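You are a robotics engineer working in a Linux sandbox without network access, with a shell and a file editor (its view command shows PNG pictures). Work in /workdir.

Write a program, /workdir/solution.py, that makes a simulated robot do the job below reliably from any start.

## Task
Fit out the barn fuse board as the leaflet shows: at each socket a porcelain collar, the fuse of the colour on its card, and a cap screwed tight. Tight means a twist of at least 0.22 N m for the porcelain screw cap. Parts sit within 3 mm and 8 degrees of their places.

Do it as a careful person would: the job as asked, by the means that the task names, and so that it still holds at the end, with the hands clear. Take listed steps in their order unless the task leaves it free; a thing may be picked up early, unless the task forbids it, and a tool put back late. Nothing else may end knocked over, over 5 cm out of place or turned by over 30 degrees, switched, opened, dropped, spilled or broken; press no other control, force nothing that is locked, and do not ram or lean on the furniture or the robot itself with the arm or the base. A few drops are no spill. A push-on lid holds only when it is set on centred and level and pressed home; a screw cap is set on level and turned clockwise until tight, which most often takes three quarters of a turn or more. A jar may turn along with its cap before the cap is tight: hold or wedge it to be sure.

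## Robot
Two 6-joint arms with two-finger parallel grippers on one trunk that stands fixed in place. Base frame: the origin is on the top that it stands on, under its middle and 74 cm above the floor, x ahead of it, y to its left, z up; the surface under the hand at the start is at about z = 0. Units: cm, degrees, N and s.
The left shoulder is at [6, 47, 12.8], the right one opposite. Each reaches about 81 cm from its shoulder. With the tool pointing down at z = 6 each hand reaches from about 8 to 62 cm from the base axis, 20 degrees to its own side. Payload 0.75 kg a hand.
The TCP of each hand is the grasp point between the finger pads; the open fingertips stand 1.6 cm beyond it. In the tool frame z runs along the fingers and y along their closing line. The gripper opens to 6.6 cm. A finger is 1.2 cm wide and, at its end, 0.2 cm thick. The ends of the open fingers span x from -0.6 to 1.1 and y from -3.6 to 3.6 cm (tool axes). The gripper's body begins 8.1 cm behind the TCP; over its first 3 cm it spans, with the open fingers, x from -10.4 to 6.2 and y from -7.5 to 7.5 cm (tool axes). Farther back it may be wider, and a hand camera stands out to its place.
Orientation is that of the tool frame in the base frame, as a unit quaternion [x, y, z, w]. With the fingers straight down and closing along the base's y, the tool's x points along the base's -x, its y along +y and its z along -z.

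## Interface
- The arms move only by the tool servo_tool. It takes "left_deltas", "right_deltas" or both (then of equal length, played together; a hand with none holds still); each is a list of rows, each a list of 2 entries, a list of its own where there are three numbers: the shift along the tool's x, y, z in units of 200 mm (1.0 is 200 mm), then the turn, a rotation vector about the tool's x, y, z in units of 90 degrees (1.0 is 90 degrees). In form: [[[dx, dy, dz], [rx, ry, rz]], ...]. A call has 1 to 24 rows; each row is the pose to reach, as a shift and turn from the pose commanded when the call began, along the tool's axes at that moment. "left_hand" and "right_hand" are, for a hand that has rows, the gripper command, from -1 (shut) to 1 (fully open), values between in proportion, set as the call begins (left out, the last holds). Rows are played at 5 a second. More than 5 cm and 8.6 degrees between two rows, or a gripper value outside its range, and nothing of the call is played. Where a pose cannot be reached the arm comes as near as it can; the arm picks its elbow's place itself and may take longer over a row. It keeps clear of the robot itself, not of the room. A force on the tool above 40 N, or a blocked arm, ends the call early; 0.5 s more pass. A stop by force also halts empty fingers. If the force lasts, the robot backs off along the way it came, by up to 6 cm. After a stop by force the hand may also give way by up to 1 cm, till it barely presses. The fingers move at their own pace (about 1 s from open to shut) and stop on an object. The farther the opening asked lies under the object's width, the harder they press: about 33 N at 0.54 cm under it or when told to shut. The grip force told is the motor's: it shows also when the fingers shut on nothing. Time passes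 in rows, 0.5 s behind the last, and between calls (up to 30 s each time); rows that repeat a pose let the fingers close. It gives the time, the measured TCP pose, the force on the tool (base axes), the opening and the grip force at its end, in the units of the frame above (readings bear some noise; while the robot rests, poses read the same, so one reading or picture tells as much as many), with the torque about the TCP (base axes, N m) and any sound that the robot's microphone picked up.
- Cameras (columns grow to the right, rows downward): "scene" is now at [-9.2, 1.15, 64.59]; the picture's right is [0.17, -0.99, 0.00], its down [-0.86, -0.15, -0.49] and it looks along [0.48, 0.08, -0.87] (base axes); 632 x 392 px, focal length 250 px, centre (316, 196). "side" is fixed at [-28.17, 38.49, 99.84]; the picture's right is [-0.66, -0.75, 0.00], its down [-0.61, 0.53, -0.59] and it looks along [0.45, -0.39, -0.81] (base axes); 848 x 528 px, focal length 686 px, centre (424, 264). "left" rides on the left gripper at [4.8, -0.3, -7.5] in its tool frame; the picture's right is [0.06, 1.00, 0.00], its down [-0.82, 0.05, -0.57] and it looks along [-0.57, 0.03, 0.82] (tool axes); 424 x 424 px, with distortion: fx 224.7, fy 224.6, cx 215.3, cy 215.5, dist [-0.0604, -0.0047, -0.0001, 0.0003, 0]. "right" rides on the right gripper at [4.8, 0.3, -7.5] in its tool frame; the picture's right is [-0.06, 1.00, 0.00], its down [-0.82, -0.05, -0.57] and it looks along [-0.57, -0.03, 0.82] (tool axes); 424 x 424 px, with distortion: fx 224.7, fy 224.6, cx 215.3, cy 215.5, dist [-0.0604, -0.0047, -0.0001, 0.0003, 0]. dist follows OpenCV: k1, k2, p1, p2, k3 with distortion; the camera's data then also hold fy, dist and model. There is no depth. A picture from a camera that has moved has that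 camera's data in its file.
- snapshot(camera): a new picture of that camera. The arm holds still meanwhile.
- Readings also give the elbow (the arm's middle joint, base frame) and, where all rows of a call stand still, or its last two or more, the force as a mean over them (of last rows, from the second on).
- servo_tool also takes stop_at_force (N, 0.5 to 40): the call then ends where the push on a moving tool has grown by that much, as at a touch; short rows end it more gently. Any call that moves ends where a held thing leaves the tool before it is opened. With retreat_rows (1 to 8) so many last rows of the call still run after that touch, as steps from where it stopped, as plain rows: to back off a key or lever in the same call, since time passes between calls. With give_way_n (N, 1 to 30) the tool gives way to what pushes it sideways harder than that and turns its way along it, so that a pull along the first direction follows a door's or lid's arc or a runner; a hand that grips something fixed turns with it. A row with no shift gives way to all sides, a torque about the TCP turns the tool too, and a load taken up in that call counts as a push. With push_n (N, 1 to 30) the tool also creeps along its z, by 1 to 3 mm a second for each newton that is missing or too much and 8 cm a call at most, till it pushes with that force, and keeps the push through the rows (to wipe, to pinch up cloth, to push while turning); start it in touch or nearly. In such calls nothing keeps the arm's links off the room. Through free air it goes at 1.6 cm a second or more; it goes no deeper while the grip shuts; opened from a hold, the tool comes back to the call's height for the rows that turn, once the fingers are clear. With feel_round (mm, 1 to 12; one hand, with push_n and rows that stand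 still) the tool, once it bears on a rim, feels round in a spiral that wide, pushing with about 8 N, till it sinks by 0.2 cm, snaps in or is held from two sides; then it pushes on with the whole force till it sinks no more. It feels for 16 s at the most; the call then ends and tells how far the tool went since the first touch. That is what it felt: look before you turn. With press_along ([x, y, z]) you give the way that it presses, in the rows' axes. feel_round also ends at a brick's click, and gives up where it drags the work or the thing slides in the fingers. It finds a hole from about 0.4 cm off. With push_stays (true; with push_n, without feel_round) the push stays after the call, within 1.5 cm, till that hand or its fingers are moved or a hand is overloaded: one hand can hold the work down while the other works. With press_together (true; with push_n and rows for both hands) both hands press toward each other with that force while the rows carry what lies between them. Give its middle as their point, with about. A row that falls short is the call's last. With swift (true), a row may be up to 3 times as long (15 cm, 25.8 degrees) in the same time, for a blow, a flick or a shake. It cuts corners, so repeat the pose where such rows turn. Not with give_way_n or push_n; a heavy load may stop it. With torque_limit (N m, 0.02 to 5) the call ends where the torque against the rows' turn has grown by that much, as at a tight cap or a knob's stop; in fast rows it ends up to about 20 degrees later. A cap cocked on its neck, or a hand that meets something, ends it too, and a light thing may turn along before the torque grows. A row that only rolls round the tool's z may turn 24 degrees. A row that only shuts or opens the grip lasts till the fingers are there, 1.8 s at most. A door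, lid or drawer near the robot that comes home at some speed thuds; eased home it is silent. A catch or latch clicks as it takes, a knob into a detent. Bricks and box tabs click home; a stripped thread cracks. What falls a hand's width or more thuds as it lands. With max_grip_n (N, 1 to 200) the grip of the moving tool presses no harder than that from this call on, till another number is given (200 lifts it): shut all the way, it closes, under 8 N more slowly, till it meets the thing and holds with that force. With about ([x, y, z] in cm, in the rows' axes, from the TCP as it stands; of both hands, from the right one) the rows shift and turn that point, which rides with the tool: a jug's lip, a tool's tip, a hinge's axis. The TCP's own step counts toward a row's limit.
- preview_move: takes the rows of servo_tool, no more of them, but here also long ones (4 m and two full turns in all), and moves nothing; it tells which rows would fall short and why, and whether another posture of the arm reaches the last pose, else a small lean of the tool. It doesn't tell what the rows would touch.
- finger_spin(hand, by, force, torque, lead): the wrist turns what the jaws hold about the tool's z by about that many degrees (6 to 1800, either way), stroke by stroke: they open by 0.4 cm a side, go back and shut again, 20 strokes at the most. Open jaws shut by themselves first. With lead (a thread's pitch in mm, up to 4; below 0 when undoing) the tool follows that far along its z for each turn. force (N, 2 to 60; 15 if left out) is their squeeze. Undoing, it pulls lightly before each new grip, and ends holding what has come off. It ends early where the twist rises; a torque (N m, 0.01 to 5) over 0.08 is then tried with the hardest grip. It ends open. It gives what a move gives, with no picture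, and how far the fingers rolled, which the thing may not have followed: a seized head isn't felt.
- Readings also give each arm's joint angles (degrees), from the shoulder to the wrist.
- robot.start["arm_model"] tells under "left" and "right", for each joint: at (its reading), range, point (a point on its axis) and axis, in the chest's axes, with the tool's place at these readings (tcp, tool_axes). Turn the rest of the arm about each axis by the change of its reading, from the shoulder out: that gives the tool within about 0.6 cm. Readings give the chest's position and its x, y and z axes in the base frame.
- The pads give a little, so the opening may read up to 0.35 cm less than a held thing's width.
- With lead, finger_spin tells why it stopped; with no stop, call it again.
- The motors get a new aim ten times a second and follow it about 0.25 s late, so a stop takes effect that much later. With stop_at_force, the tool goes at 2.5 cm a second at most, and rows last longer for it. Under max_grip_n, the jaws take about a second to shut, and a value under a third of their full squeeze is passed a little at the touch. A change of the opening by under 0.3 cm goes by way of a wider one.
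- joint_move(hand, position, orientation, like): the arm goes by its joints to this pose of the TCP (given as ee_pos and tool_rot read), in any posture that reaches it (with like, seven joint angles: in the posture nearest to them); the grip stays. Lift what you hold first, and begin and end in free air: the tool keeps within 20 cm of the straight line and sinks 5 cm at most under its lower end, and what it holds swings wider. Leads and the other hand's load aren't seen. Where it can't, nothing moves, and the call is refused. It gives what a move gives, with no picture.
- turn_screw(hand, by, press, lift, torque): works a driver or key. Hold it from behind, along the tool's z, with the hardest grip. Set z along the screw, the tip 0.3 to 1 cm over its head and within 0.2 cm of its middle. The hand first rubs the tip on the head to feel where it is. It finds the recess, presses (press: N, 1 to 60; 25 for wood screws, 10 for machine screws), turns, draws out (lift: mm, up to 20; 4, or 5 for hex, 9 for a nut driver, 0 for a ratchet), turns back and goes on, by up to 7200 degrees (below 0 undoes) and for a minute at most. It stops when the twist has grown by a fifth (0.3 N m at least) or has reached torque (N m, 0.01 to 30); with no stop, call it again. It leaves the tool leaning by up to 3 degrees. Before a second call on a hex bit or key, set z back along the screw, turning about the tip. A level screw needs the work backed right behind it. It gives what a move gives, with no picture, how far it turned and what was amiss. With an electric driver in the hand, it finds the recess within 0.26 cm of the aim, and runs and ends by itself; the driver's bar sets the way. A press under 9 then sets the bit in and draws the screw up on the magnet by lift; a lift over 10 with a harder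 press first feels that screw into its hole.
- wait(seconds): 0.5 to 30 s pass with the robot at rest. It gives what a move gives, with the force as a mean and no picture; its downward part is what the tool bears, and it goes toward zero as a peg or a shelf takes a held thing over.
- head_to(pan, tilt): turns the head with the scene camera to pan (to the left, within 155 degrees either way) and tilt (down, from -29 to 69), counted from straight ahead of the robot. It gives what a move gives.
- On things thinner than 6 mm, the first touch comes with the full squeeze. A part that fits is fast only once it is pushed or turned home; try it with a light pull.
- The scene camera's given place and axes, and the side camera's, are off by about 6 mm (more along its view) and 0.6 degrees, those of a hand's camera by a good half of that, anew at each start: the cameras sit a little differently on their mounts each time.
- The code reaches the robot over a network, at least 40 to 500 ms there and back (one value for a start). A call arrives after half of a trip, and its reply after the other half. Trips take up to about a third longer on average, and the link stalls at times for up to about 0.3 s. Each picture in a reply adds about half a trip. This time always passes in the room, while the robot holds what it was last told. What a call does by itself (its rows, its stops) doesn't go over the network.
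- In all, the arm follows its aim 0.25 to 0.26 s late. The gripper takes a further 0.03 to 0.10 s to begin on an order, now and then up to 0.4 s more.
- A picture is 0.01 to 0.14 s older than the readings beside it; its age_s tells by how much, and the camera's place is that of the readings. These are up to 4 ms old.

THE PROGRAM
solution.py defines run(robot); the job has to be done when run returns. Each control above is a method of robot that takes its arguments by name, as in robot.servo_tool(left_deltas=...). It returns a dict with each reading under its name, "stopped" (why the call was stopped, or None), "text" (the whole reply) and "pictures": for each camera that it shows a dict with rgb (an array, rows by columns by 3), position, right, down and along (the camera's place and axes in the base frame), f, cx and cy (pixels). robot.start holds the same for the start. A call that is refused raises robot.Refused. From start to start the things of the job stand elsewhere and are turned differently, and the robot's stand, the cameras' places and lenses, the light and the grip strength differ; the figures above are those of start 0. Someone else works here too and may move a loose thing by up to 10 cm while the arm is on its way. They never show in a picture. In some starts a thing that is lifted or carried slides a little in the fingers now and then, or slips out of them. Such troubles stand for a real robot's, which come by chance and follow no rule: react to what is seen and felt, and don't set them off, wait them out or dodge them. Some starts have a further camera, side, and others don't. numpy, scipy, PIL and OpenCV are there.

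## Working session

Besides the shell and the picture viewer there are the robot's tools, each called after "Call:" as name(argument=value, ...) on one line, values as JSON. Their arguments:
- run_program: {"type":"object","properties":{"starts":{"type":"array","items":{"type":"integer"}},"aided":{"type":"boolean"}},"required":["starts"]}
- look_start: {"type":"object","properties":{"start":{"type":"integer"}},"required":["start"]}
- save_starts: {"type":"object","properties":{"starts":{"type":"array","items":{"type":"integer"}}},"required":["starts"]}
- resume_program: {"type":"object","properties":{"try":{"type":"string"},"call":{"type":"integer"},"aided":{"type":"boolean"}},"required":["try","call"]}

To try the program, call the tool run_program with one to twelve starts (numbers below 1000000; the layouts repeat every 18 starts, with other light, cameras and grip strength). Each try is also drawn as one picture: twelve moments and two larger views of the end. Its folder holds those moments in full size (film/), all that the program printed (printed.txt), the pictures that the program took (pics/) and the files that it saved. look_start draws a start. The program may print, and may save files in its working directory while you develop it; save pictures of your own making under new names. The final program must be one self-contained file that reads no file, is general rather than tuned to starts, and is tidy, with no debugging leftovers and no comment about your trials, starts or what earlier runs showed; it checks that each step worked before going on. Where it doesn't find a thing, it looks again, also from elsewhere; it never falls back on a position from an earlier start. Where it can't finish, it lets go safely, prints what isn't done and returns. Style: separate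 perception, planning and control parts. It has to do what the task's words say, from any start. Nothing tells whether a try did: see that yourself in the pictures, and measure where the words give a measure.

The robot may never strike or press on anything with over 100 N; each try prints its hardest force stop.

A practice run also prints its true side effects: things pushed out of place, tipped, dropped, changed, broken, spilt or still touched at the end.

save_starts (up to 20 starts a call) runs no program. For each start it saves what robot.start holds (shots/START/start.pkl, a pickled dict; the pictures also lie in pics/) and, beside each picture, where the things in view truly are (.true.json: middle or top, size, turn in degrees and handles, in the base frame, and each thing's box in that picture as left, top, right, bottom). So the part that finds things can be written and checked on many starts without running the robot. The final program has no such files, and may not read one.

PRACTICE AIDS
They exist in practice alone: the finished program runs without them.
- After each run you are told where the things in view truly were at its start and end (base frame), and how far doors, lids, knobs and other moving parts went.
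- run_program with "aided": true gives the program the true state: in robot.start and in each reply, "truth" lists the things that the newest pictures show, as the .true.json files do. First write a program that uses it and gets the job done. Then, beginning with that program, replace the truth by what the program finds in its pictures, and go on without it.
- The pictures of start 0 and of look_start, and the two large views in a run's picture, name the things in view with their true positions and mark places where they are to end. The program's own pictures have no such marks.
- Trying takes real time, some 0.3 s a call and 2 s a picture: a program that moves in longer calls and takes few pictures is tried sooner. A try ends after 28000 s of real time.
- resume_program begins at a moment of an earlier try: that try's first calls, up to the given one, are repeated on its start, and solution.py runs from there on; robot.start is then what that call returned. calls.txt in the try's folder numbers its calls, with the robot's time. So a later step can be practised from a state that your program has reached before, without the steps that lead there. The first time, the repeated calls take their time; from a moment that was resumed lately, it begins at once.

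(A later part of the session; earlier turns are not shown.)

```bash
cd /workdir; cat src/f_control.py; sed -n 1,240p src/g_job.py
```

```text
# ------------------------------------------------------------------- control

def read_joints(reply, side):
    """Joint angles that agree best with all the rounded readings of a reply."""
    told = np.delete(reply[f"{side}_joint angles"], 2) * DEG * JOINT_SIGNS[side]
    tool = pose(reply[f"{side}_ee_pos"], Rotation.from_quat(reply[f"{side}_tool_rot"]).as_matrix())
    links = chain(side, told)
    slope = np.vstack([np.cross(links.axes, links.tool[:3, 3] - links.pivots).T, links.axes.T, np.eye(6)])
    miss = np.r_[step_between(links.tool, tool, links.tool[:3, 3]), np.zeros(6)]
    noise = np.r_[[0.01] * 3, [6e-4] * 9]
    return told + np.linalg.lstsq(slope / noise[:, None], miss / noise, rcond=None)[0]


def stated_mount(start, side):
    return inverse(chain(side, read_joints(start, side)).tool) @ camera_pose(start["pictures"][side])


class Arm:
    """Moves one arm by its joints, leading each by the amount that its weight and friction hold it back."""

    def __init__(self, robot, side, calibration):
        self.robot, self.side, self.calibration = robot, side, calibration
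        self.take(robot.start)
        self.sent = self.q.copy()
        self.sent_is_known = False
        self.rising = np.zeros(6, bool)
        self.learned_lead = np.zeros((2, 6))
        self.held = None

    def take(self, reply):
        self.reply = reply
        self.q = read_joints(reply, self.side)
        self.opening = reply[f"{self.side}_opening"]

    @property
    def tool(self):
        return self.calibration.tool(self.side, self.q)

    def command_for(self, q):
        load, way = joint_loads(self.side, q), np.where(self.rising, 1, -1)
        lead = (way * (0.15 + 0.75 * np.abs(load)) - 1.2 * load) * DEG
        return q + lead + np.where(self.rising, self.learned_lead[1], self.learned_lead[0])

    def anchor(self):
        """Rows count from the last command, which a stop leaves unknown; in free air this sets it anew."""
        if not self.sent_is_known:
            command = self.q - 1.2 * DEG * joint_loads(self.side, self.q)
            tool = chain(self.side, command).tool
            like = np.insert(command / DEG * JOINT_SIGNS[self.side], 2, 0)
            with contextlib.suppress(self.robot.Refused):
                self.take(self.robot.joint_move(hand=self.side, position=tool[:3, 3].tolist(), like=like.tolist(),
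                                                orientation=Rotation.from_matrix(tool[:3, :3]).as_quat().tolist()))
                self.sent, self.sent_is_known = command, not self.reply["stopped"]

    def rows(self, commands):
        back = inverse(chain(self.side, self.sent).tool)
        steps = [back @ chain(self.side, q).tool for q in commands]
        return [[(step[:3, 3] / 20).tolist(), (rot_vector(step[:3, :3]) / (90 * DEG)).tolist()] for step in steps]

    def play(self, rows, last, **options):
        """Play rows that end at the joint command last; tells whether they ran to their end."""
        self.take(self.robot.servo_tool(**{f"{self.side}_deltas": rows}, **options))
        ran = not self.reply["stopped"] and "out of reach" not in self.reply["text"]
        if ran and last is not None:
            self.sent = last
        else:
            self.sent, self.sent_is_known = self.q.copy(), False
        return ran

    def send(self, commands, **options):
        chunks = [commands[first:first + 24] for first in range(0, len(commands), 24)]
        return all(self.play(self.rows(chunk), chunk[-1], **options) for chunk in chunks)

    def fingers(self, opening):
        return {f"{self.side}_hand": float(np.clip(2 * opening / FULL_OPENING - 1, -1, 1))}

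    def follow(self, waypoints, stride=2.5, learn=True, **options):
        rows = spaced_out(self.side, [self.q.copy()] + list(waypoints), stride, 5.5 * DEG)[1:]
        if len(rows) > 2:
            rows.insert(-1, 0.25 * rows[-2] + 0.75 * rows[-1])
        commands, turned_at = [], self.q
        for q in rows + rows[-1:]:
            moved = np.abs(q - turned_at) > 0.04 * DEG
            self.rising = np.where(moved, q > turned_at, self.rising)
            turned_at = np.where(moved, q, turned_at)
            commands.append(self.command_for(q))
        if not self.send(commands, **options):
            raise Setback(f"the {self.side} arm was stopped: {self.reply['stopped'] or 'out of reach'}")
        if learn:
            short = np.clip(rows[-1] - self.q, -0.5 * DEG, 0.5 * DEG)
            lead = self.learned_lead + short * np.where([~self.rising, self.rising], 0.6, 0.3)
            middle, half = np.clip(lead.mean(0), -DEG, DEG), np.clip((lead[1] - lead[0]) / 2, -0.1 * DEG, 0.2 * DEG)
            self.learned_lead = middle + np.outer((-1, 1), half)

    def glide(self, tool, stride=1.0, **options):
        """Move the tool along a straight line."""
        start = self.tool
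        step = step_between(start, tool, start[:3, 3])
        count = int(np.linalg.norm(step[:3]) / stride) + 1
        waypoints = [self.calibration.joints(self.side, nudged(start, step * k / count, start[:3, 3]))
                     for k in range(1, count + 1)]
        if waypoints[-1] is None:
            raise Setback(f"the {self.side} arm cannot reach there")
        self.follow([q for q in waypoints if q is not None], 1.5 * stride, **options)

    def settle(self, tool, point, across, along, tries=5):
        """Bring a point that rides with the tool to its place, within across sideways and along in height."""
        for attempt in range(tries + 1):
            miss = step_between(self.tool, tool, carry(self.tool, point))
            if np.linalg.norm(miss[:2]) < across and abs(miss[2]) < along and np.linalg.norm(miss[3:]) < 1.2 * DEG:
                return True
            if attempt < tries:
                self.glide(tool, 0.6)
        return False

    def roll(self, angle, step, pitch=0.0, **options):
        """Turn the wrist alone, advancing by pitch for each full turn; tells whether nothing stopped it."""
        turns = np.linspace(0, angle, min(24, int(abs(angle) / step) + 1) + 1)[1:]
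        rows = [[[0, 0, float(turn * pitch / (2 * np.pi) / 20)], [0, 0, float(turn / (90 * DEG))]] for turn in turns]
        goal = chain(self.side, self.sent).tool @ pose(UP * angle * pitch / (2 * np.pi), rot_z(angle))
        return self.play(rows, joints_for(self.side, goal), **options)

    @property
    def twist(self):
        """The torque with which the wrist turns clockwise, seen from behind the tool."""
        return -float(np.dot(self.reply[f"{self.side}_ft_torque"], self.tool[:3, 2]))

    def holds(self, width):
        return abs(self.opening - width + 0.1) < 0.4

    def grip(self, opening):
        """Set the fingers' opening, or shut them, and give them time to get there."""
        self.send([self.sent] * (4 + int(abs(opening - self.opening) * 0.6)), **self.fingers(opening))

    def picture(self):
        """A picture of the hand's camera; the arm's readings are brought up to its moment."""
        picture = self.robot.snapshot(camera=self.side)["pictures"][self.side]
        q = joints_for(self.side, camera_pose(picture) @ inverse(self.calibration.mounts[self.side]))
        if q is not None and np.abs(q - self.q).max() < 3 * DEG:
            self.q = q
        return picture

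    def view(self, picture=None):
        picture = picture or self.picture()
        view = View(picture, self.calibration.camera(self.side, self.q))
        mask_hand(view, self.tool, self.opening)
        return view


# ------------------------------------------------------------------- the job

HEAD_POSES = ((0, 63), (18, 58), (-18, 58), (0, 69), (0, 50))
# Views of the board for calibration: place along it, heading (both towards the arm's own side), pitch, range.
CALIBRATION_VIEWS = ((5, 0, 0, 23), (3, -35, 25, 19), (9, 30, 0, 16), (-3, -55, 28, 18), (8, 0, -14, 17),
                     (6, -70, 6, 16), (0, -20, 15, 15))
# Places (x, and y towards the arm's own side) over which a hand's camera looks for parts.
LOOKOUTS = ((45, 38), (46, 14), (26, 6), (14, 22))
TIGHT_TWIST = 0.42      # N m at the motor: the 0.22 N m that is asked, the wrist's friction and a margin
TRIES = 7
HELD_BIAS = {"collar": (-0.11, 0, -0.04)}      # from where a held part is seen to where it is, in the tool frame
# Where a part is aimed at the first go and after each miss: ahead of the socket's axis, and to its side.
DITHER = ((0, 0), (0, 0), (-0.13, 0), (0.13, 0), (0, 0.13), (0, -0.13), (-0.25, 0), (0.25, 0))


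class Job:
    def __init__(self, robot):
        self.robot = robot
        self.calibration = Calibration({side: stated_mount(robot.start, side) for side in SIDES})
        self.arms = {side: Arm(robot, side, self.calibration) for side in SIDES}
        self.bench = self.planner = None
        self.prepared = False
        self.busy = None        # the arm that is away from its rest
        self.target = None      # the tool pose that it was last sent to
        self.at_hand = None     # the part that is being dealt with, where it was last known to be
        self.misses = []        # parts that were not there when a hand came for them
        self.setbacks, self.upset = 0, False

    # Moving about

    def rest_joints(self, side):
        return joints_for(side, pose((27, SHOULDER[side][1], 22), pointing_down()))

    def travel(self, arm, q, opening=None):
        if q is None:
            raise Setback(f"the {arm.side} arm cannot reach there")
        if self.busy not in (None, arm):
            self.park()
        self.busy = arm
        arm.anchor()
        way = self.planner.route(arm.side, arm.q, q, max(arm.opening, opening or 0), arm.held)
        arm.follow(way, **(arm.fingers(opening) if opening else {}))

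    def travel_to(self, arm, tool, opening=None):
        self.target = tool
        self.travel(arm, self.calibration.joints(arm.side, tool), opening)

    def park(self):
        if self.busy:
            self.travel(self.busy, self.rest_joints(self.busy.side))
            self.busy = None

    def lift(self, arm, rise):
        way = [self.planner.raised(arm.side, arm.q, arm.tool[2, 3] + rise * k / 3) for k in (1, 2, 3)]
        arm.follow(way, 1.5, learn=arm.sent_is_known)

    # Looking

    def head_views(self):
        """Views from the head; after each setback they begin with another."""
        for index in range(len(HEAD_POSES)):
            pan, tilt = HEAD_POSES[(self.setbacks + index) % len(HEAD_POSES)]
            self.robot.head_to(pan=pan, tilt=tilt)
            picture = self.robot.snapshot(camera="scene")["pictures"]["scene"]
            yield View(picture, camera_pose(picture))

    def prepare(self):
        """Find the board and calibrate both arms on it."""
        for arm in self.arms.values():
            rest = chain(arm.side, self.rest_joints(arm.side)).tool
            arm.anchor()
            arm.glide(shifted(rest, UP * max(0, arm.tool[2, 3] - rest[2, 3])), 2.0, **arm.fingers(FULL_OPENING))
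        for view in self.head_views():
            if found := find_board(view):
                break
        else:
            raise Setback("the fuse board was not found")
        board, colours = found
        self.bench = Bench(board, colours, find_leaflet(view, board), find_block(view, board))
        self.planner = Planner(self.bench, self.calibration)
        self.calibration.expect_board(board)
        for arm in self.arms.values():
            self.calibrate(arm)
        self.bench.leaflet, self.bench.block = (None if place is None else self.bench.board @ inverse(board) @ place
                                                for place in (self.bench.leaflet, self.bench.block))
        self.prepared = True

    def calibrate(self, arm):
        own, seen = np.sign(SHOULDER[arm.side][1]), 0
        for along, heading, pitch, distance in CALIBRATION_VIEWS:
            q = self.planner.lookout(arm.side, carry(self.bench.board, (-2.5, own * along, 3)),
                                     pointing_down(own * heading * DEG, pitch * DEG), distance if seen else 23)
            if q is None:
                continue
            self.travel(arm, q)
            picture = arm.picture()
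            fingers = finger_fit(picture, self.calibration.mounts[arm.side], arm.opening)
            if fingers.support > 0.55:
                self.calibration.saw_fingers(arm.side, fingers)
            seen += self.see_board(arm, arm.view(picture), search=3.5 if seen < 4 else 1.5) is not None
        if seen < 3:
            raise Setback(f"the {arm.side} hand's camera did not find the board")

    def see_board(self, arm, view, search=0.0):
        """The board's pose as this view has it, or None if too little of it shows."""
        bench, expected = self.bench, self.bench.board
        pivot = carry(expected, np.clip(carry(inverse(expected), arm.tool[:3, 3]), (-4, -12, 0), (0, 12, NECK_TOP)))

        def edges_for(eye):
            return board_edges(eye, bench.colours, bench.bare())

        start = expected
        if search:
            edges = board_edges(carry(inverse(expected), view.eye), bench.colours, bench.bare(), 1.0)
            steps = grid(span(search, 0.3), span(search, 0.3), [0], [0], [0], span(8 * DEG, 2.5 * DEG))
            places = np.array([nudged(expected, step, pivot) for step in steps])
            start = places[sweep(view, edges, places, 3.0).argmax()]
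        fit = fit_edges(view, edges_for, start, pivot, doubt_of(1.0, 3 * DEG) if search else doubt_of(0.3, DEG),
                        solids=bench.solids(), reaches=(10, 7, 4, 3, 2, 2) if search else (5, 3, 2, 2))
        if fit.support < 0.5 or fit.count < 45:
            return None
        self.calibration.saw_board(arm.side, arm.q, view, fit, pivot)
        seen = inverse(view.place) @ fit.place
        view.place, bench.board = self.calibration.camera(arm.side, arm.q), self.calibration.board()
        prior = np.linalg.inv(doubt_of(0.1, 0.3 * DEG))
        step = np.linalg.solve(fit.information + prior,
                               fit.information @ step_between(bench.board, view.place @ seen, pivot))
        return nudged(bench.board, step, pivot)

    def overviews(self):
        """Wide views of the bench: from the head, and then from the hands."""
        self.park()
        for view in self.head_views():
            align_on_board(view, self.bench)
            yield view
        for arm, (x, y) in itertools.product(self.arms.values(), LOOKOUTS):
            shoulder = SHOULDER[arm.side]
            spot = np.array([x, y * np.sign(shoulder[1]), 21])
            q = self.planner.drawn_in(arm.side, pose(spot, pointing_down(np.arctan2(*(spot - shoulder)[1::-1]), 15 * DEG)))
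            if q is not None and self.planner.clearance(arm.side, [q], FULL_OPENING, self.bench.solids())[0] > 3:
                self.travel(arm, q, FULL_OPENING)
                yield arm.view()

    def survey(self, sure_of=None):
        """List the loose parts anew, but for the fallen ones and the one that is sure.

        What a hand has looked for in vain counts for less, and after two such looks for nothing.
        """
        kept = [part for part in self.bench.loose if part is sure_of or not part.stands]
        found = [(np.inf, part) for part in kept]
        for view in self.overviews():
            for part in kept:
                mask_part(view, part)
            for sureness, part in find_loose_parts(view, self.bench):
                misses = sum(miss.sort == part.sort and np.linalg.norm(miss.middle - part.middle) < 2.5
                             for miss in self.misses)
                found.append((sureness * 0.6 ** misses * (misses < 2), part))
            self.bench.loose, complete = surest_parts(found, self.bench.wanted())
            if complete:
                return

    def close_views(self, point):
        """Spots on the bench, outward from the point, each with a view of it from a hand."""
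        spots = point[:2] + grid(*[span(120, 15)] * 2)
        for spot in sorted(spots[self.bench.covers(spots, 8)], key=lambda spot: np.linalg.norm(spot - point[:2])):
            offsets = {arm: spot - SHOULDER[side][:2] for side, arm in self.arms.items()}
            for arm in sorted(offsets, key=lambda arm: np.linalg.norm(offsets[arm]) - 15 * (arm is self.busy)):
                heading = np.arctan2(*offsets[arm][::-1]) + (0, 35, -35)[self.setbacks % 3] * DEG
                q = self.planner.lookout(arm.side, np.r_[spot, 1], pointing_down(heading, -8 * DEG), 22)
                if q is not None:
                    self.travel(arm, q, FULL_OPENING)
                    yield spot, arm.view()
                    break

    def search(self, lost):
        """Look for a lost part, however it has fallen; if it is found, it is listed as loose and returned."""
        for spot, view in self.close_views(lost.middle):
            part = Part(lost.kind, pose((*spot, 0)), lost.colour)
            part.place = find_stray(view, self.bench, part, 16, STRAY_SHARE[part.kind])
            if part.place is not None:
                self.bench.loose.append(part)
                return part
        return None

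    def see_loose(self, view, part, reach):
        """Bring a loose part's place up to date, within reach of where it was thought to be."""
        bench = self.bench
        place = find_standing(view, bench, part, reach) if part.stands else find_stray(view, bench, part, reach, 0.4)
        if place is None:
            self.misses.append(part)
            raise Setback(f"the {part} is not where it was")
        part.place = spun_like(place, part.place)

    def see_held(self, arm, view, solids=()):
        """Measure where the held part sits in the fingers; tells whether it was seen."""
        held, tool = arm.held, arm.tool
        if not arm.holds(held.width):
            raise Setback(f"the {held} has slipped from the fingers")
        doubt = doubt_of((0.4, 0.08, 0.4), np.array([1.5, 8, 1.5]) * DEG, tool[:3, :3])
        slides = grid(span(1.0, 0.2), [0], span(1.4, 0.2), [0], span(30 * DEG, 5 * DEG), [0])
        place = fit_part(view, held.moved(tool), carry(tool, UP), doubt,
                         slides @ np.kron(np.eye(2), tool[:3, :3].T), solids)
        if place is not None:
            held.place = shifted(inverse(tool) @ place, HELD_BIAS.get(held.kind, 0))
        return place is not None

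    def views_of(self, arm, point):
        """Views of a point: from where the hand is, and then from other sides."""
        yield arm.view()
        tools = [pose(point + UP * 5.5, pointing_down(heading, pitch)) for heading in HEADINGS for pitch in PITCHES[:3]]
        used = [arm.tool]
        for stance in self.planner.stances(arm.side, tools, 0.5, arm.opening, self.bench.solids()):
            if len(used) < 3 and all(angle_between(stance.tool[:3, 1], tool[:3, 1]) > 40 * DEG for tool in used):
                used.append(stance.tool)
                self.travel_to(arm, stance.tool)
                yield arm.view()

    def see_fitted(self, view, part, socket):
        """Whether the part is seen on the socket; if so, its place is brought up to date."""
        heights = np.linspace(CAP_HOME, SEAT["cap"], 5) if part.kind == "cap" else [SEAT[part.kind]]
        place = fit_on_socket(view, part, self.bench.socket(socket), heights, self.bench.solids(but_part=part))
        if place is not None:
            part.place = place
        return place is not None

    def confirm_fitted(self, arm, part, socket):
        top = carry(self.bench.socket(socket), UP * (SEAT[part.kind] + HEIGHT[part.kind]))
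        if not any(self.see_fitted(view, part, socket) for view in self.views_of(arm, top)):
            raise Setback(f"the {part} is not seen on its seat")

    def aim(self, arm, socket):
        """Look at the held part and the board; gives the socket's pose."""
        view = arm.view()
        if not self.see_held(arm, view, self.bench.fixed_solids()):
            raise Setback(f"the {arm.held} is not seen in the fingers")
        mask_part(view, arm.held.moved(arm.tool))
        board = self.see_board(arm, view)
        return (self.bench.board if board is None else board) @ pose((0, SOCKET_Y[socket], 0))
```

```bash
cd /workdir; sed -n 240,500p src/g_job.py; cat src/d_calibration.py
```

```text
        return (self.bench.board if board is None else board) @ pose((0, SOCKET_Y[socket], 0))

    # Handling

    def pick(self, part, choose):
        """Take hold of a part and lift it; choose gives the stance for the part where it is."""
        self.at_hand = part
        for _ in range(3):
            stance, planned = choose(), part.place
            if stance is NO_STANCE:
                raise Setback(f"no hand can take the {part} where it is")
            arm, grip, rise = self.arms[stance.side], inverse(planned) @ stance.tool, hover_rise(part.kind, part.axis)
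            self.travel_to(arm, shifted(stance.tool, UP * rise), opening_for(part.kind, grip))
            self.see_loose(arm.view(), part, 3.5)
            change = step_between(planned, part.place, part.middle)
            if np.linalg.norm(change[:3]) < 1.0 and np.linalg.norm(change[3:]) < 10 * DEG:
                break
        else:
            raise Setback(f"the {part} does not stay in one place")
        arm.settle(shifted(part.place @ grip, UP * (rise - 1.2)), UP, 0.2, 0.3, 2)
        if stance.opening < arm.opening - 0.3:
            arm.grip(stance.opening)
        arm.settle(shifted(part.place @ grip, UP * 0.3), UP, 0.2, 0.3, 1)
        if part.stands:
            self.see_loose(arm.view(), part, 0.9)
        arm.settle(part.place @ grip, UP, 0.12, 0.12, 4)
        arm.grip(0)
        held = Part(part.kind, spun_like(inverse(arm.tool) @ part.place, inverse(grip_on(part.kind, 0))), part.colour)
        if not arm.holds(held.width):
            raise Setback(f"the fingers did not close on the {part}")
        self.bench.loose.remove(part)
        arm.held = held.moved(pose((0, -held.middle[1], 0)))
        self.lift(arm, rise)
        self.see_held(arm, arm.view())
        return arm

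    def let_go(self, arm):
        """Ease the push, open the fingers and lift them clear; gives the part where it was left."""
        arm.glide(shifted(arm.tool, UP * 0.03), learn=False)
        part, opening = arm.held.moved(arm.tool), min(FULL_OPENING, arm.held.width + 1.2)
        self.at_hand, arm.held = part, None
        arm.grip(opening)
        self.lift(arm, hover_rise(part.kind, part.axis) - 0.8)
        return part

    def put_down(self, arm, places):
        """Set the held part down at the first of the places that the hand can get to."""
        held = arm.held
        stances = next(filter(None, (self.planner.resting_stances(arm.side, inverse(held.place), held, place)
                                     for place in places)), None)
        if stances is None:
            raise Setback(f"there is no place to put the {held} down")
        place = stances[0].tool @ held.place
        self.travel_to(arm, shifted(stances[0].tool, UP * hover_rise(held.kind, place[:3, 2])))
        self.see_held(arm, arm.view())
        for height in (0.6, 0.12):
            arm.settle(self.planner.tool_for(arm.side, held, shifted(place, UP * height)), held.place[:3, 3], 0.4, 0.1, 4)
        part = self.let_go(arm)
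        self.bench.loose.append(part)
        return part

    def press_in(self, arm, axis, height, beyond):
        """Lower the held part's foot along the axis, aiming beyond the height; tells whether it got down there."""
        def tool_at(offset):
            return self.planner.tool_for(arm.side, arm.held, shifted(axis, offset))

        def foot():
            return (arm.tool @ arm.held.place)[2, 3] - axis[2, 3]

        arm.glide(tool_at(UP * (height - beyond)), 0.25, learn=False)
        if foot() > height + 0.25:
            ring = arc(UP * max(height - beyond, foot() - 0.5), 0.3, np.arange(9) * np.pi / 4, UP).points
            way = [self.calibration.joints(arm.side, tool_at(offset)) for offset in (*ring, ring.mean(0))]
            arm.follow([q for q in way if q is not None] or [arm.q], 0.2, learn=False)
            if foot() < ring[0, 2] + 0.25:
                arm.glide(tool_at(UP * (height - beyond)), 0.25, learn=False)
        return foot() < height + 0.25

    def insert(self, arm, socket):
        """Set the held part on its seat, let go of it and check that it is there."""
        held, kind = arm.held, arm.held.kind
        facing = self.planner.facing(arm.side, held, socket)
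        if facing is None:
            raise Setback(f"the {held} cannot be set on its socket as it is held")

        def over(axis, rise):
            return self.planner.tool_for(arm.side, held, shifted(axis, UP * (RIM[kind] + rise)))

        def aimed(offset):
            return spun_like(self.aim(arm, socket), facing) @ pose((*offset, 0))

        self.travel_to(arm, over(spun_like(self.bench.socket(socket), facing), 1.4))
        for offset in DITHER:
            for rise, across in ((0.55, 0.12), (0.35, 0.07)):
                axis = aimed(offset)
                arm.settle(over(axis, rise), held.place[:3, 3], across, 0.2, 4)
            if self.press_in(arm, axis, RIM[kind] - 0.7, 0.0) and self.press_in(arm, axis, SEAT[kind], 0.45):
                break
            self.lift(arm, RIM[kind] + 0.8 - (arm.tool @ held.place)[2, 3])
        else:
            raise Setback(f"the {held} does not go onto its socket")
        part = self.let_go(arm)
        self.confirm_fitted(arm, part, socket)
        self.bench.fitted[socket][kind], self.at_hand = part, None

    def fit(self, kind, socket):
        """Bring a part to its socket, a fallen one first, by way of the bench if no hand can do it in one go."""
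        planner, sort = self.planner, self.bench.sort_for(kind, socket)
        ways = [(*planner.way_to_socket(part, socket), part) for part in self.bench.loose if part.sort == sort]
        if not ways:
            self.at_hand = Part(kind, self.bench.board, sort if kind == "fuse" else None)
            raise Setback(f"no {self.at_hand} is in sight")
        _, place, part = min(ways, key=lambda way: way[0] + 100 * way[2].stands)
        for _ in range(5):
            if place is None:
                break
            arm = self.pick(part, lambda: planner.pick_for_place(part, place))
            part = self.put_down(arm, [place])
            self.see_loose(arm.view(), part, 3.5)
            _, place = planner.way_to_socket(part, socket)
        self.insert(self.pick(part, lambda: planner.pick_for_socket(part, socket)), socket)

    def tighten(self, socket):
        """Screw a cap down stroke by stroke, until it takes the twist and is seen to be home."""
        plan, cap = self.planner.screwing(socket), self.bench.fitted[socket]["cap"]
        arm, opening = self.arms[plan.side], 2 * RADIUS["cap"] + 1.5
        self.travel(arm, self.planner.on_cap(plan, cap, hover_rise("cap") - 0.5), opening)
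        arm.settle(self.calibration.tool(arm.side, self.planner.on_cap(plan, cap, 2.2)), UP, 0.25, 0.3, 3)
        for _ in range(3 + int(5 * 2 * np.pi / (plan.last - plan.first))):
            seen = self.see_fitted(arm.view(), cap, socket)
            to_go = cap.place[2, 3] - CAP_HOME
            arm.settle(self.calibration.tool(arm.side, self.planner.on_cap(plan, cap, 0)), UP, 0.1, 0.2, 4)
            arm.grip(0)
            if not arm.holds(2 * RADIUS["cap"]):
                if cap.place[2, 3] > SEAT["cap"] - 0.2 and not seen:
                    self.at_hand = self.bench.fitted[socket].pop("cap")
                raise Setback("the fingers did not close on the cap")
            if cap.place[2, 3] > SEAT["cap"] - 0.2:
                arm.glide(shifted(arm.tool, UP * -0.3), learn=False)
            tight = self.turn_cap(arm, plan.last, seen * (to_go - 0.2) / THREAD_PITCH * 2 * np.pi)
            arm.grip(opening)
            if tight:
                self.lift(arm, hover_rise("cap") - 0.8)
                self.confirm_fitted(arm, cap, socket)
                if cap.place[2, 3] > CAP_HOME + 0.4:
                    raise Setback("the cap jams before it is home")
                self.bench.tight.add(socket)
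                return
            arm.roll(plan.first - arm.q[5], 20 * DEG)
        raise Setback("the cap does not get tight")

    def turn_cap(self, arm, last, free):
        """Turn the gripped cap until the wrist is at the angle last, or the cap is tight; tells whether it is.

        The thread is known to run on for the angle free; beyond that the cap is turned slowly.
        """
        brisk_until = min(last - 6 * DEG, arm.q[5] + free)
        while last - arm.q[5] > 10 * DEG:
            step, until = (6 * DEG, brisk_until) if brisk_until - arm.q[5] > 10 * DEG else (2 * DEG, last - 6 * DEG)
            ran = arm.roll(min(24 * step, until - arm.q[5]), step, THREAD_PITCH, torque_limit=0.2)
            if (not ran or arm.twist > 0.2) and self.takes_twist(arm):
                return True
        return False

    def takes_twist(self, arm):
        """Turn on by single degrees; tells whether the twist builds up before the cap gives way."""
        began = arm.q[5]
        for _ in range(16):
            if arm.twist > TIGHT_TWIST:
                return True
            if arm.q[5] > began + 8 * DEG:
                return False
            arm.send([arm.sent + np.r_[np.zeros(5), DEG]] * 3)
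        raise Setback("the wrist does not turn")

    # Going through the job

    def free_hand(self):
        """Get the busy hand empty and up out of the way."""
        arm = self.busy
        if arm is None:
            return
        arm.grip(0 if arm.held else min(FULL_OPENING, arm.opening + 1.2))
        if arm.held and not arm.holds(arm.held.width):
            self.at_hand, self.target, arm.held = arm.held.moved(arm.tool), None, None
        if self.target is not None:
            self.planner.shunned.append(self.target)
        self.lift(arm, max(1.0, 13 - arm.tool[2, 3]))
        if arm.held:
            self.put_down(arm, self.planner.places_near(arm.held, arm.tool[:3, 3]))

    def recover(self):
        """After a setback: free the hand, find the part that was at hand again and look over the bench."""
        self.free_hand()
        lost, bench = self.at_hand, self.bench
        bench.loose = [part for part in bench.loose if part is not lost]
        found = self.search(lost) if lost and bench.lacks(lost.sort) else None
        self.at_hand = self.target = None
        self.survey(found)

    def attempt(self, step, *arguments):
        """Try a step until it works, or too often."""
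        for _ in range(TRIES):
            try:
                if self.upset and self.prepared:
                    self.recover()
                self.upset = False
                step(*arguments)
                break
            except (Setback, self.robot.Refused) as trouble:
                print(f"Setback: {trouble}.")
                self.setbacks, self.upset = self.setbacks + 1, True
        if self.planner:
            self.planner.shunned.clear()

    def complete(self, kind, socket):
        if kind not in self.bench.fitted[socket]:
            self.fit(kind, socket)
        if kind == "cap":
            self.tighten(socket)

    def work(self):
        """All collars, then all fuses, then all caps; each time from the socket farthest from where they stand."""
        bench = self.bench
        for index, kind in enumerate(KINDS):
            self.attempt(self.survey)
            supply = np.mean([part.place[1, 3] for part in bench.loose if part.kind == kind] or [0])
            for socket in sorted(SOCKETS, key=lambda socket: -abs(bench.socket(socket)[1, 3] - supply)):
                if len(bench.fitted[socket]) == index:
                    self.attempt(self.complete, kind, socket)

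    def undone(self):
        if self.bench is None:
            return ["the whole board"]
        lacking = [f"the {kind} at the {self.bench.colours[socket]} card"
                   for socket in SOCKETS for kind in KINDS if kind not in self.bench.fitted[socket]]
        return lacking + [f"tightening at the {self.bench.colours[socket]} card"
                          for socket in SOCKETS if socket not in self.bench.tight]


def run(robot):
    job = Job(robot)
    job.attempt(job.prepare)
    if job.prepared:
        job.work()
    job.attempt(job.park)
    undone = job.undone()
    print("Not done: " + "; ".join(undone) if undone else "All four sockets are fitted out and their caps are tight.")


# --------------------------------------------------------------- calibration

class Calibration:
    """Learns from the hand cameras how far each arm is off its readings, and where the board is.

    The state is the board's x, y and heading, then for each arm six joint offsets, the sag of two
    wrist joints, and the step from the tool's stated pose on its camera to the true one.
    """

    ARM_DOUBT = np.r_[np.array([2, 1.5, 1.5, 4, 2, 4, 0.4, 0.4]) * DEG, [0.4] * 3, [0.3 * DEG] * 3]
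    ARM_GUESS = np.r_[np.zeros(6), -0.35 * DEG, -0.25 * DEG, np.zeros(6)]
    UNMODELLED = doubt_of(0.05, 0.2 * DEG)

    def __init__(self, mounts):
        self.mounts = mounts
        self.guess = np.r_[np.zeros(3), self.ARM_GUESS, self.ARM_GUESS]
        self.doubt = np.r_[2.0, 2.0, 3 * DEG, self.ARM_DOUBT, self.ARM_DOUBT]
        self.state = self.guess.copy()
        self.sightings = []

    def expect_board(self, board):
        self.guess[:3] = self.state[:3] = *board[:2, 3], np.arctan2(board[1, 0], board[0, 0])

    def indices(self, side):
        return 3 + len(self.ARM_GUESS) * SIDES.index(side) + np.arange(len(self.ARM_GUESS))

    def arm_state(self, side, state):
        return (self.state if state is None else state)[self.indices(side)]

    def board(self, state=None):
        x, y, heading = (self.state if state is None else state)[:3]
        return pose((x, y, 0), rot_z(heading))

    def offsets(self, side, q, state=None):
        own, links = self.arm_state(side, state), chain(side, q)
        lever = links.axes[3:5] @ np.cross(UP, links.tool[:3, 2])
        return own[:6] + np.r_[0, 0, 0, own[6:8] * lever, 0]

    def tool(self, side, q, state=None):
        return chain(side, q + self.offsets(side, q, state)).tool

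    def joints(self, side, tool):
        """The readings at which the tool truly has this pose, or None if it is out of reach."""
        q = joints_for(side, tool)
        if q is None:
            return None
        q = q - self.offsets(side, q)
        return q if np.all(q > JOINT_LOW) and np.all(q < JOINT_HIGH) else None

    def mount(self, side, state=None):
        stated = self.mounts[side]
        return inverse(nudged(pose(), self.arm_state(side, state)[8:], stated[:3, 3])) @ stated

    def camera(self, side, q, state=None):
        return self.tool(side, q, state) @ self.mount(side, state)

    def saw_fingers(self, side, fit):
        step = step_between(pose(), fit.place, self.mounts[side][:3, 3])
        noise = np.linalg.inv(fit.information + np.eye(6)) + doubt_of(0.03, 0.3 * DEG)
        self.add(side, lambda state: self.arm_state(side, state)[8:] - step, noise)

    def saw_board(self, side, q, view, fit, pivot):
        seen = inverse(view.place) @ fit.place
        in_board = carry(inverse(fit.place), pivot)

        def miss(state):
            board = self.board(state)
            return step_between(board, self.camera(side, q, state) @ seen, carry(board, in_board))

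        self.add(side, miss, np.linalg.inv(fit.information + np.eye(6)) + self.UNMODELLED)

    def add(self, side, miss, noise):
        self.sightings.append({"miss": miss, "weight": np.linalg.inv(noise), "columns": np.r_[:3, self.indices(side)]})
        early = len(self.sightings) <= 30
        for _ in range(2):
            for sighting in self.sightings if early else self.sightings[-1:]:
                self.linearise(sighting)
            self.solve()

    def linearise(self, sighting):
        value = sighting["miss"](self.state)
        slope = np.zeros((len(value), len(self.state)))
        for column in sighting["columns"]:
            slope[:, column] = (sighting["miss"](self.state + 1e-5 * np.eye(len(self.state))[column]) - value) * 1e5
        sighting.update(slope=slope, constant=value - slope @ self.state)

    def solve(self):
        for robust in (False, True, True):
            information, pull = np.diag(self.doubt ** -2.0), self.guess * self.doubt ** -2.0
            for sighting in self.sightings:
                slope, constant, weight = sighting["slope"], sighting["constant"], sighting["weight"]
                if robust:
                    miss = constant + slope @ self.state
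                    weight = weight / (1 + miss @ weight @ miss / 25)
                information += slope.T @ weight @ slope
                pull -= slope.T @ weight @ constant
            self.state = np.linalg.solve(information, pull)
```

```bash
cd /workdir; sed -n 1,310p src/c_perception.py
```

```text
# ---------------------------------------------------- perception: edge models

# An edge model holds points, their tangents, and the step in red, green and blue that the picture
# takes to the right of each tangent. Outlines run anticlockwise, so that step is the one outward.
Edges = namedtuple("Edges", "points tangents steps")
BRIGHTER = np.array([0.58, 0.58, 0.58])
OFF_BRASS = np.array([0.15, 0.45, 0.88])
ONTO_BRASS = np.array([0.81, 0.56, 0.15])
OFF_SKIRT = np.array([-1.1, 0.0, 1.1])
OFF_WOOD = np.array([-0.4, 0.9, 0.1])
OFF_COLOUR = {"green": np.array([0.85, -0.55, 0.1]), "blue": np.array([0.55, 0.3, -0.75]),
              "red": np.array([-0.55, 0.8, 0.1]), "yellow": np.array([-0.5, -0.1, 0.85]), None: BRIGHTER}


# Slants, from a part's axis, at which a line of it is seen.
FROM_ABOVE, FROM_BELOW, FROM_ANYWHERE = (0, 90 * DEG), (90 * DEG, np.pi), (0, np.pi)
ON_TOP, FROM_BESIDE = (0, 72 * DEG), (72 * DEG, 135 * DEG)


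def part_lines(kind, colour):
    """A part's arcs (half that shows, height, radius, step, slants) and flanks (from, to, radius, step, slants)."""
    if kind == "collar":
        return ([("far", 1.1, 2.344, -BRIGHTER, FROM_ABOVE), ("near", 1.1, 2.32, BRIGHTER, FROM_BELOW),
                 ("near", -0.05, 2.295, -BRIGHTER, FROM_ABOVE), ("far", 0, 2.344, BRIGHTER, FROM_BELOW),
                 ("near", 1.06, 1.728, BRIGHTER, ON_TOP), ("far", 0.8, 1.696, BRIGHTER, ON_TOP)],
                [(0.2, 0.9, 2.345, -BRIGHTER, FROM_ANYWHERE)])
    if kind == "cap":
        return ([("far", 3.485, 1.752, -BRIGHTER, FROM_ABOVE), ("near", 3.485, 1.752, BRIGHTER, FROM_BELOW),
                 ("near", 1.39, 1.77, -BRIGHTER, (0, 97 * DEG)), ("near", 1.39, 1.35, -OFF_SKIRT, (97 * DEG, 160 * DEG)),
                 ("near", 0.06, 1.35, OFF_SKIRT, (72 * DEG, 90 * DEG)), ("far", 0.06, 1.35, -OFF_SKIRT, FROM_BELOW),
                 ("all", 3.5, 0.479, BRIGHTER, ON_TOP)],
                [(1.6, 3.2, 1.76, -BRIGHTER, FROM_ANYWHERE), (0.15, 0.85, 1.35, OFF_SKIRT, FROM_BESIDE)])
    off_band = OFF_COLOUR[colour]
    return ([("near", 4.18, 1.09, -off_band, FROM_ANYWHERE), ("all", 4.84, 0.431, off_band, ON_TOP),
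             ("near", 1.4, 1.085, off_band, ON_TOP), ("near", 1.46, 1.085, off_band, (72 * DEG, np.pi)),
             ("near", 0.97, 1.1, -BRIGHTER, ON_TOP), ("near", 0.55, 0.8, -BRIGHTER, (72 * DEG, 110 * DEG)),
             ("near", 4.5, 1.08, BRIGHTER, FROM_BELOW)],
            [(1.6, 4.0, 1.11, off_band, FROM_ANYWHERE), (0.95, 1.3, 1.07, -BRIGHTER, FROM_BESIDE)])


def joined(pieces):
    return Edges(*(np.concatenate(column) for column in zip(*pieces)))


def line(start, end, count, step, inset=0.12):
    start, end = np.array(start, float), np.array(end, float)
    along = np.linspace(inset, 1 - inset, count)[:, None]
    return Edges(start + (end - start) * along, np.tile(unit(end - start), (count, 1)), np.tile(step, (count, 1)))


def arc(centre, radius, angles, step):
    outward = np.stack([np.cos(angles), np.sin(angles), 0 * angles], 1)
    return Edges(centre + radius * outward, np.cross(UP, outward), np.tile(step, (len(angles), 1)))


def rectangle(x0, x1, y0, y1, z, spacing, step):
    """The four sides, whose outward directions are -y, +x, +y and -x."""
    corners = np.array([(x0, y0, z), (x1, y0, z), (x1, y1, z), (x0, y1, z)])
    return [line(a, b, max(3, int(np.linalg.norm(b - a) / spacing)), step)
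            for a, b in zip(corners, np.roll(corners, -1, 0))]


def faces(side, eye, by=0.0):
    return np.cross(side.tangents[0], UP) @ (eye - side.points[0]) > by


def visible_angles(half, eye, radius):
    """Angles round a circle about the z axis: its near or far half as seen from the eye, or all."""
    towards = np.arctan2(eye[1], eye[0])
    near = np.arccos(min(1, radius / max(np.hypot(eye[0], eye[1]), 1e-6)))
    if half == "near":
        return towards + np.linspace(-0.88, 0.88, int(13 * near)) * near
    if half == "far":
        return towards + np.pi + np.linspace(-0.95, 0.95, 24) * (np.pi - near)
    if half == "flanks":
        return towards + np.array([near, -near] if near else [])
    return np.arange(16) * np.pi / 8


def part_edges(kind, colour, eye):
    def slant_at(z):
        return angle_between(eye - UP * z, UP)

    arcs, flanks = part_lines(kind, colour)
    pieces = [arc(UP * z, radius, visible_angles(half, eye, radius), step)
              for half, z, radius, step, (least, most) in arcs if least <= slant_at(z) <= most]
    for low, high, radius, step, (least, most) in flanks:
        if least <= slant_at(low) <= most:
            count = int(2 + (high - low) * 4 * np.sin(slant_at(high)))
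            for angle, (z0, z1) in zip(visible_angles("flanks", eye, radius), ((low, high), (high, low))):
                x, y = radius * np.cos(angle), radius * np.sin(angle)
                pieces.append(line((x, y, z0), (x, y, z1), count, step, 0))
    return joined(pieces)


def board_edges(eye, colours, bare, spacing=0.45):
    """Cards and socket bases, and the brass necks of the sockets that are still bare."""
    pieces = []
    for socket, (y, card) in enumerate(zip(SOCKET_Y, CARD_Y)):
        for middle, half, step in ((card, CARD_HALF, -BRIGHTER),
                                   (card + PATCH_Y, PATCH_HALF, OFF_COLOUR[colours[socket]])):
            pieces += rectangle(CARD_X - half[0], CARD_X + half[0], middle - half[1], middle + half[1],
                                PLATE_TOP, spacing, step)
        for side in rectangle(*BASE_X, y - BASE_HALF_Y, y + BASE_HALF_Y, BASE_TOP, spacing, -BRIGHTER):
            if not faces(side, eye, -0.5):
                pieces.append(side)
        if socket in bare:
            for half, z, radius, step in (("far", NECK_TOP, NECK_RADIUS, OFF_BRASS),
                                          ("near", BASE_TOP, NECK_RADIUS, OFF_BRASS),
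                                          ("near", NECK_TOP, NECK_BORE, ONTO_BRASS)):
                pieces.append(arc((0, y, z), radius, visible_angles(half, eye - (0, y, 0), radius + 0.5), step))
    return joined(pieces)


def leaflet_edges():
    slope, half = rot_y(LEAFLET_LEAN) @ UP * LEAFLET_LENGTH * 0.7, np.array([0, LEAFLET_WIDTH / 2, 0])
    return joined([line(half, -half, 24, -BRIGHTER, 0.03), line(-half, slope - half, 12, -BRIGHTER, 0.03),
                   line(slope + half, half, 12, -BRIGHTER, 0.03)])


def block_edges(eye):
    x, y = BLOCK_HALF
    low, high = (rectangle(-x, x, -y, y, z, 0.7, OFF_WOOD) for z in (0, BLOCK_TOP))
    return joined([foot if faces(foot, eye) else top for foot, top in zip(low, high)])


# One finger's outline as its hand's camera sees it, in the tool frame with the gripper shut.
FINGER_OUTLINE = [((-0.162, -0.009, 1.519), (-2.507, 0.647, -5), 24, 0.06),
                  ((0.845, -0.009, 1.522), (-0.162, -0.009, 1.519), 5, 0.25),
                  ((1.623, 1.988, -2.5), (0.845, 0.111, 1.522), 20, 0.06)]


def finger_edges(opening):
    pieces, out, mirror = [], np.array([0, opening / 2, 0]), np.array([1, -1, 1])
    for start, end, count, inset in FINGER_OUTLINE:
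        pieces.append(line(start + out, end + out, count, BRIGHTER, inset))
        pieces.append(line((end + out) * mirror, (start + out) * mirror, count, BRIGHTER, inset))
    return joined(pieces)


# ------------------------------------------------ perception: fitting to pictures

# Of a fit's edge points, count lie on an edge of the picture: support of those that show, and share of them all.
Fit = namedtuple("Fit", "place count support share information")
FITTED_SUPPORT = {"collar": 0.62, "fuse": 0.52, "cap": 0.65}    # from which a part counts as seen on its socket


def camera_pose(picture):
    axes = np.stack([picture["right"], picture["down"], picture["along"]], 1)
    left, _, right = np.linalg.svd(axes)
    return pose(picture["position"], left @ right)


class View:
    """A picture and the pose of the camera that took it."""

    def __init__(self, picture, place):
        self.image = picture["rgb"].astype(np.float32)
        self.focal = np.array([picture["f"], picture.get("fy", picture["f"])])
        self.centre = np.array([picture["cx"], picture["cy"]]) - 0.5
        self.distortion = np.array(picture.get("dist", np.zeros(5)))
        self.place = place
        self.clear = np.zeros(self.image.shape[:2], np.uint8)
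        self.clear[4:-4, 4:-4] = 1

    @property
    def eye(self):
        return self.place[:3, 3]

    def project(self, points):
        local = (points - self.eye) @ self.place[:3, :3]
        flat = np.clip(local[..., :2] / np.maximum(local[..., 2:], 1e-3), -4, 4)
        squared = np.minimum((flat ** 2).sum(-1, keepdims=True), 3.0)
        k1, k2 = self.distortion[:2]
        return flat * (1 + k1 * squared + k2 * squared ** 2) * self.focal + self.centre

    def cells(self, pixels):
        height, width = self.clear.shape
        rounded = np.rint(pixels).astype(int)
        return np.clip(rounded[..., 1], 0, height - 1), np.clip(rounded[..., 0], 0, width - 1)

    def shows(self, points):
        return self.clear[self.cells(self.project(points))] > 0

    def mask_out(self, points, margin=3):
        """Ignore the part of the picture that these points span."""
        hull = cv2.convexHull(np.rint(self.project(points)).astype(np.int32))
        cv2.fillConvexPoly(self.clear, hull, 0)
        cv2.polylines(self.clear, [hull], True, 0, 2 * margin)

    def hidden(self, points, solids):
        """Which points lie behind one of the solids."""
        rays = points[:, None] + unit(self.eye - points)[:, None] * (0.3 * 1.16 ** np.arange(24))[:, None]
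        before = np.linalg.norm(rays - points[:, None], axis=2) < np.linalg.norm(self.eye - points, axis=1)[:, None]
        return ((distance_to(solids, rays) < -0.03) & before).any(1)

    def sample(self, pixels):
        flat = pixels.reshape(-1, pixels.shape[-2], 2).astype(np.float32)
        values = cv2.remap(self.image, flat[..., 0], flat[..., 1], cv2.INTER_LINEAR, borderMode=cv2.BORDER_REPLICATE)
        return values.reshape(*pixels.shape[:-1], 3)

    def outline(self, points, tangents):
        """Pixels of edge points, and the edges' normals there."""
        pixels = self.project(points)
        along = unit(self.project(points + 0.01 * tangents) - pixels)
        return pixels, np.stack([-along[..., 1], along[..., 0]], -1)

    def colour_at(self, points):
        """The name of the colour that most of these points show, or None."""
        hue, saturation, _ = cv2.cvtColor(self.sample(self.project(points)[None]) / 255, cv2.COLOR_RGB2HSV)[0].T
        votes = {name: np.sum((np.abs(wrapped((hue - value) * DEG)) < 26 * DEG) * (saturation > 0.35) * saturation ** 2)
                 for name, value in HUES.items()}
        best = max(votes, key=votes.get)
        return best if votes[best] > 0.05 * len(points) else None


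def sweep(view, edges, places, blur):
    """How well, from -1 to 1, the picture agrees with the edge model at each of many poses."""
    smooth = cv2.GaussianBlur(view.image, (0, 0), blur)
    slopes = np.stack(np.gradient(smooth, axis=(0, 1))[::-1], 2) * blur
    scores = []
    for chunk in np.array_split(places, 1 + len(places) * len(edges.points) // 100000):
        turns = chunk[:, :3, :3].transpose(0, 2, 1)
        pixels, normals = view.outline(edges.points @ turns + chunk[:, None, :3, 3], edges.tangents @ turns)
        cells = view.cells(pixels)
        slope = np.einsum("knac,nc,kna->kn", slopes[cells], edges.steps, normals)
        seen = view.clear[cells]
        scores.append((seen * slope / (np.abs(slope) + 10)).sum(1) / np.maximum(seen.sum(1), 0.5 * seen.shape[1]))
    return np.concatenate(scores)


def nearest_edges(view, pixels, normals, steps, reach):
    """Offset along each normal of the strongest nearby edge, and its strength."""
    offsets = np.arange(-reach - 1.5, reach + 1.51, 0.5)
    probes = pixels[:, None] + offsets[:, None] * normals[:, None]
    sideways = (normals[:, ::-1] * [1, -1])[:, None]
    profile = np.einsum("nkc,nc->nk", sum(view.sample(probes + k * sideways) for k in (-1, 0, 1)) / 3, steps)
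    slope = profile[:, 2:] - profile[:, :-2]
    before, here, after, offsets = slope[:, :-2], slope[:, 1:-1], slope[:, 2:], offsets[2:-2]
    peaks = np.where((here >= after) & (here > before), here, 0)
    best = np.arange(len(pixels)), (peaks * np.exp(-0.5 * (offsets / reach) ** 2)).argmax(1)
    bend = np.minimum(before[best] - 2 * here[best] + after[best], -1e-6)
    return offsets[best[1]] + np.clip(0.25 * (before[best] - after[best]) / bend, -0.5, 0.5), peaks[best]


def fit_edges(view, edges_for, start, pivot, doubt, expected=None, solids=(), reaches=(5, 3, 2, 2)):
    """Refine a pose so that its edge model lies on the picture's edges.

    The pose is drawn towards the expected one; doubt is the covariance of the step about the pivot.
    """
    expected = start if expected is None else expected
    place, prior = start, np.linalg.inv(doubt)
    for reach in reaches:
        edges = edges_for(carry(inverse(place), view.eye))
        points = carry(place, edges.points)
        seen = view.shows(points)
        seen[seen] = ~view.hidden(points[seen], solids)
        if seen.sum() < 12:
            return Fit(place, 0, 0.0, 0.0, np.zeros((6, 6)))
        pixels, normals = view.outline(points[seen], edges.tangents[seen] @ place[:3, :3].T)
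        offsets, strength = nearest_edges(view, pixels, normals, edges.steps[seen], reach)
        targets = pixels + offsets[:, None] * normals
        for _ in range(3):
            points = carry(place, edges.points[seen])
            pixels = view.project(points)
            miss = ((targets - pixels) * normals).sum(1)
            slide = np.stack([((view.project(points + 1e-3 * axis) - pixels) * normals).sum(1) * 1e3
                              for axis in np.eye(3)], 1)
            jacobian = np.hstack([slide, np.cross(points - pivot, slide)])
            weights = np.clip(strength / 8 - 0.5, 0, 1) / (1 + (3 * miss / reach) ** 2) * min(1, 40 / len(miss)) / 0.25
            information = jacobian.T @ (weights[:, None] * jacobian)
            pull = jacobian.T @ (weights * miss) + prior @ step_between(place, expected, pivot)
            place = nudged(place, np.linalg.solve(information + prior, pull), pivot)
    good = (np.abs(miss) < 1.2) & (strength > 7)
    return Fit(place, good.sum(), good.mean(), good.sum() / len(seen), information)


def doubt_of(shift, turn, axes=np.eye(3)):
    """Covariance of a step, from standard deviations along and about the given axes."""
    frame = np.kron(np.eye(2), axes)
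    return frame @ np.diag(np.r_[np.ones(3) * shift, np.ones(3) * turn] ** 2) @ frame.T


def poses_on_bench(spots):
    """Upright poses for rows of x, y and heading."""
    places = np.tile(np.eye(4), (len(spots), 1, 1))
    places[:, :3, :3] = Rotation.from_rotvec(spots[:, 2:] * UP).as_matrix()
    places[:, :2, 3] = spots[:, :2]
    return places


def best_on_bench(view, edges, middle, reach, step, blur):
    """The best of a grid of upright poses about middle (x, y, heading), and its score."""
    spots = middle + grid(*(span(r, s) for r, s in zip(reach, step)))
    scores = sweep(view, edges, poses_on_bench(spots), blur)
    return spots[scores.argmax()], scores.max()


def find_fixture(view, edges, middle, reach):
    """Pose and score of a large thing on the bench, searched coarsely and then finely."""
    spot, _ = best_on_bench(view, edges, middle, reach, (0.8, 0.8, 4 * DEG), 2.0)
    spot, score = best_on_bench(view, edges, spot, (1, 1, 4 * DEG), (0.2, 0.2, DEG), 1.0)
    return poses_on_bench(spot[None])[0], score


def card_colours(view, board):
    patch = grid(span(0.6, 0.3), span(0.4, 0.4), [0])
    return [view.colour_at(carry(board, patch + (CARD_X, y + PATCH_Y, PLATE_TOP))) for y in CARD_Y]
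```

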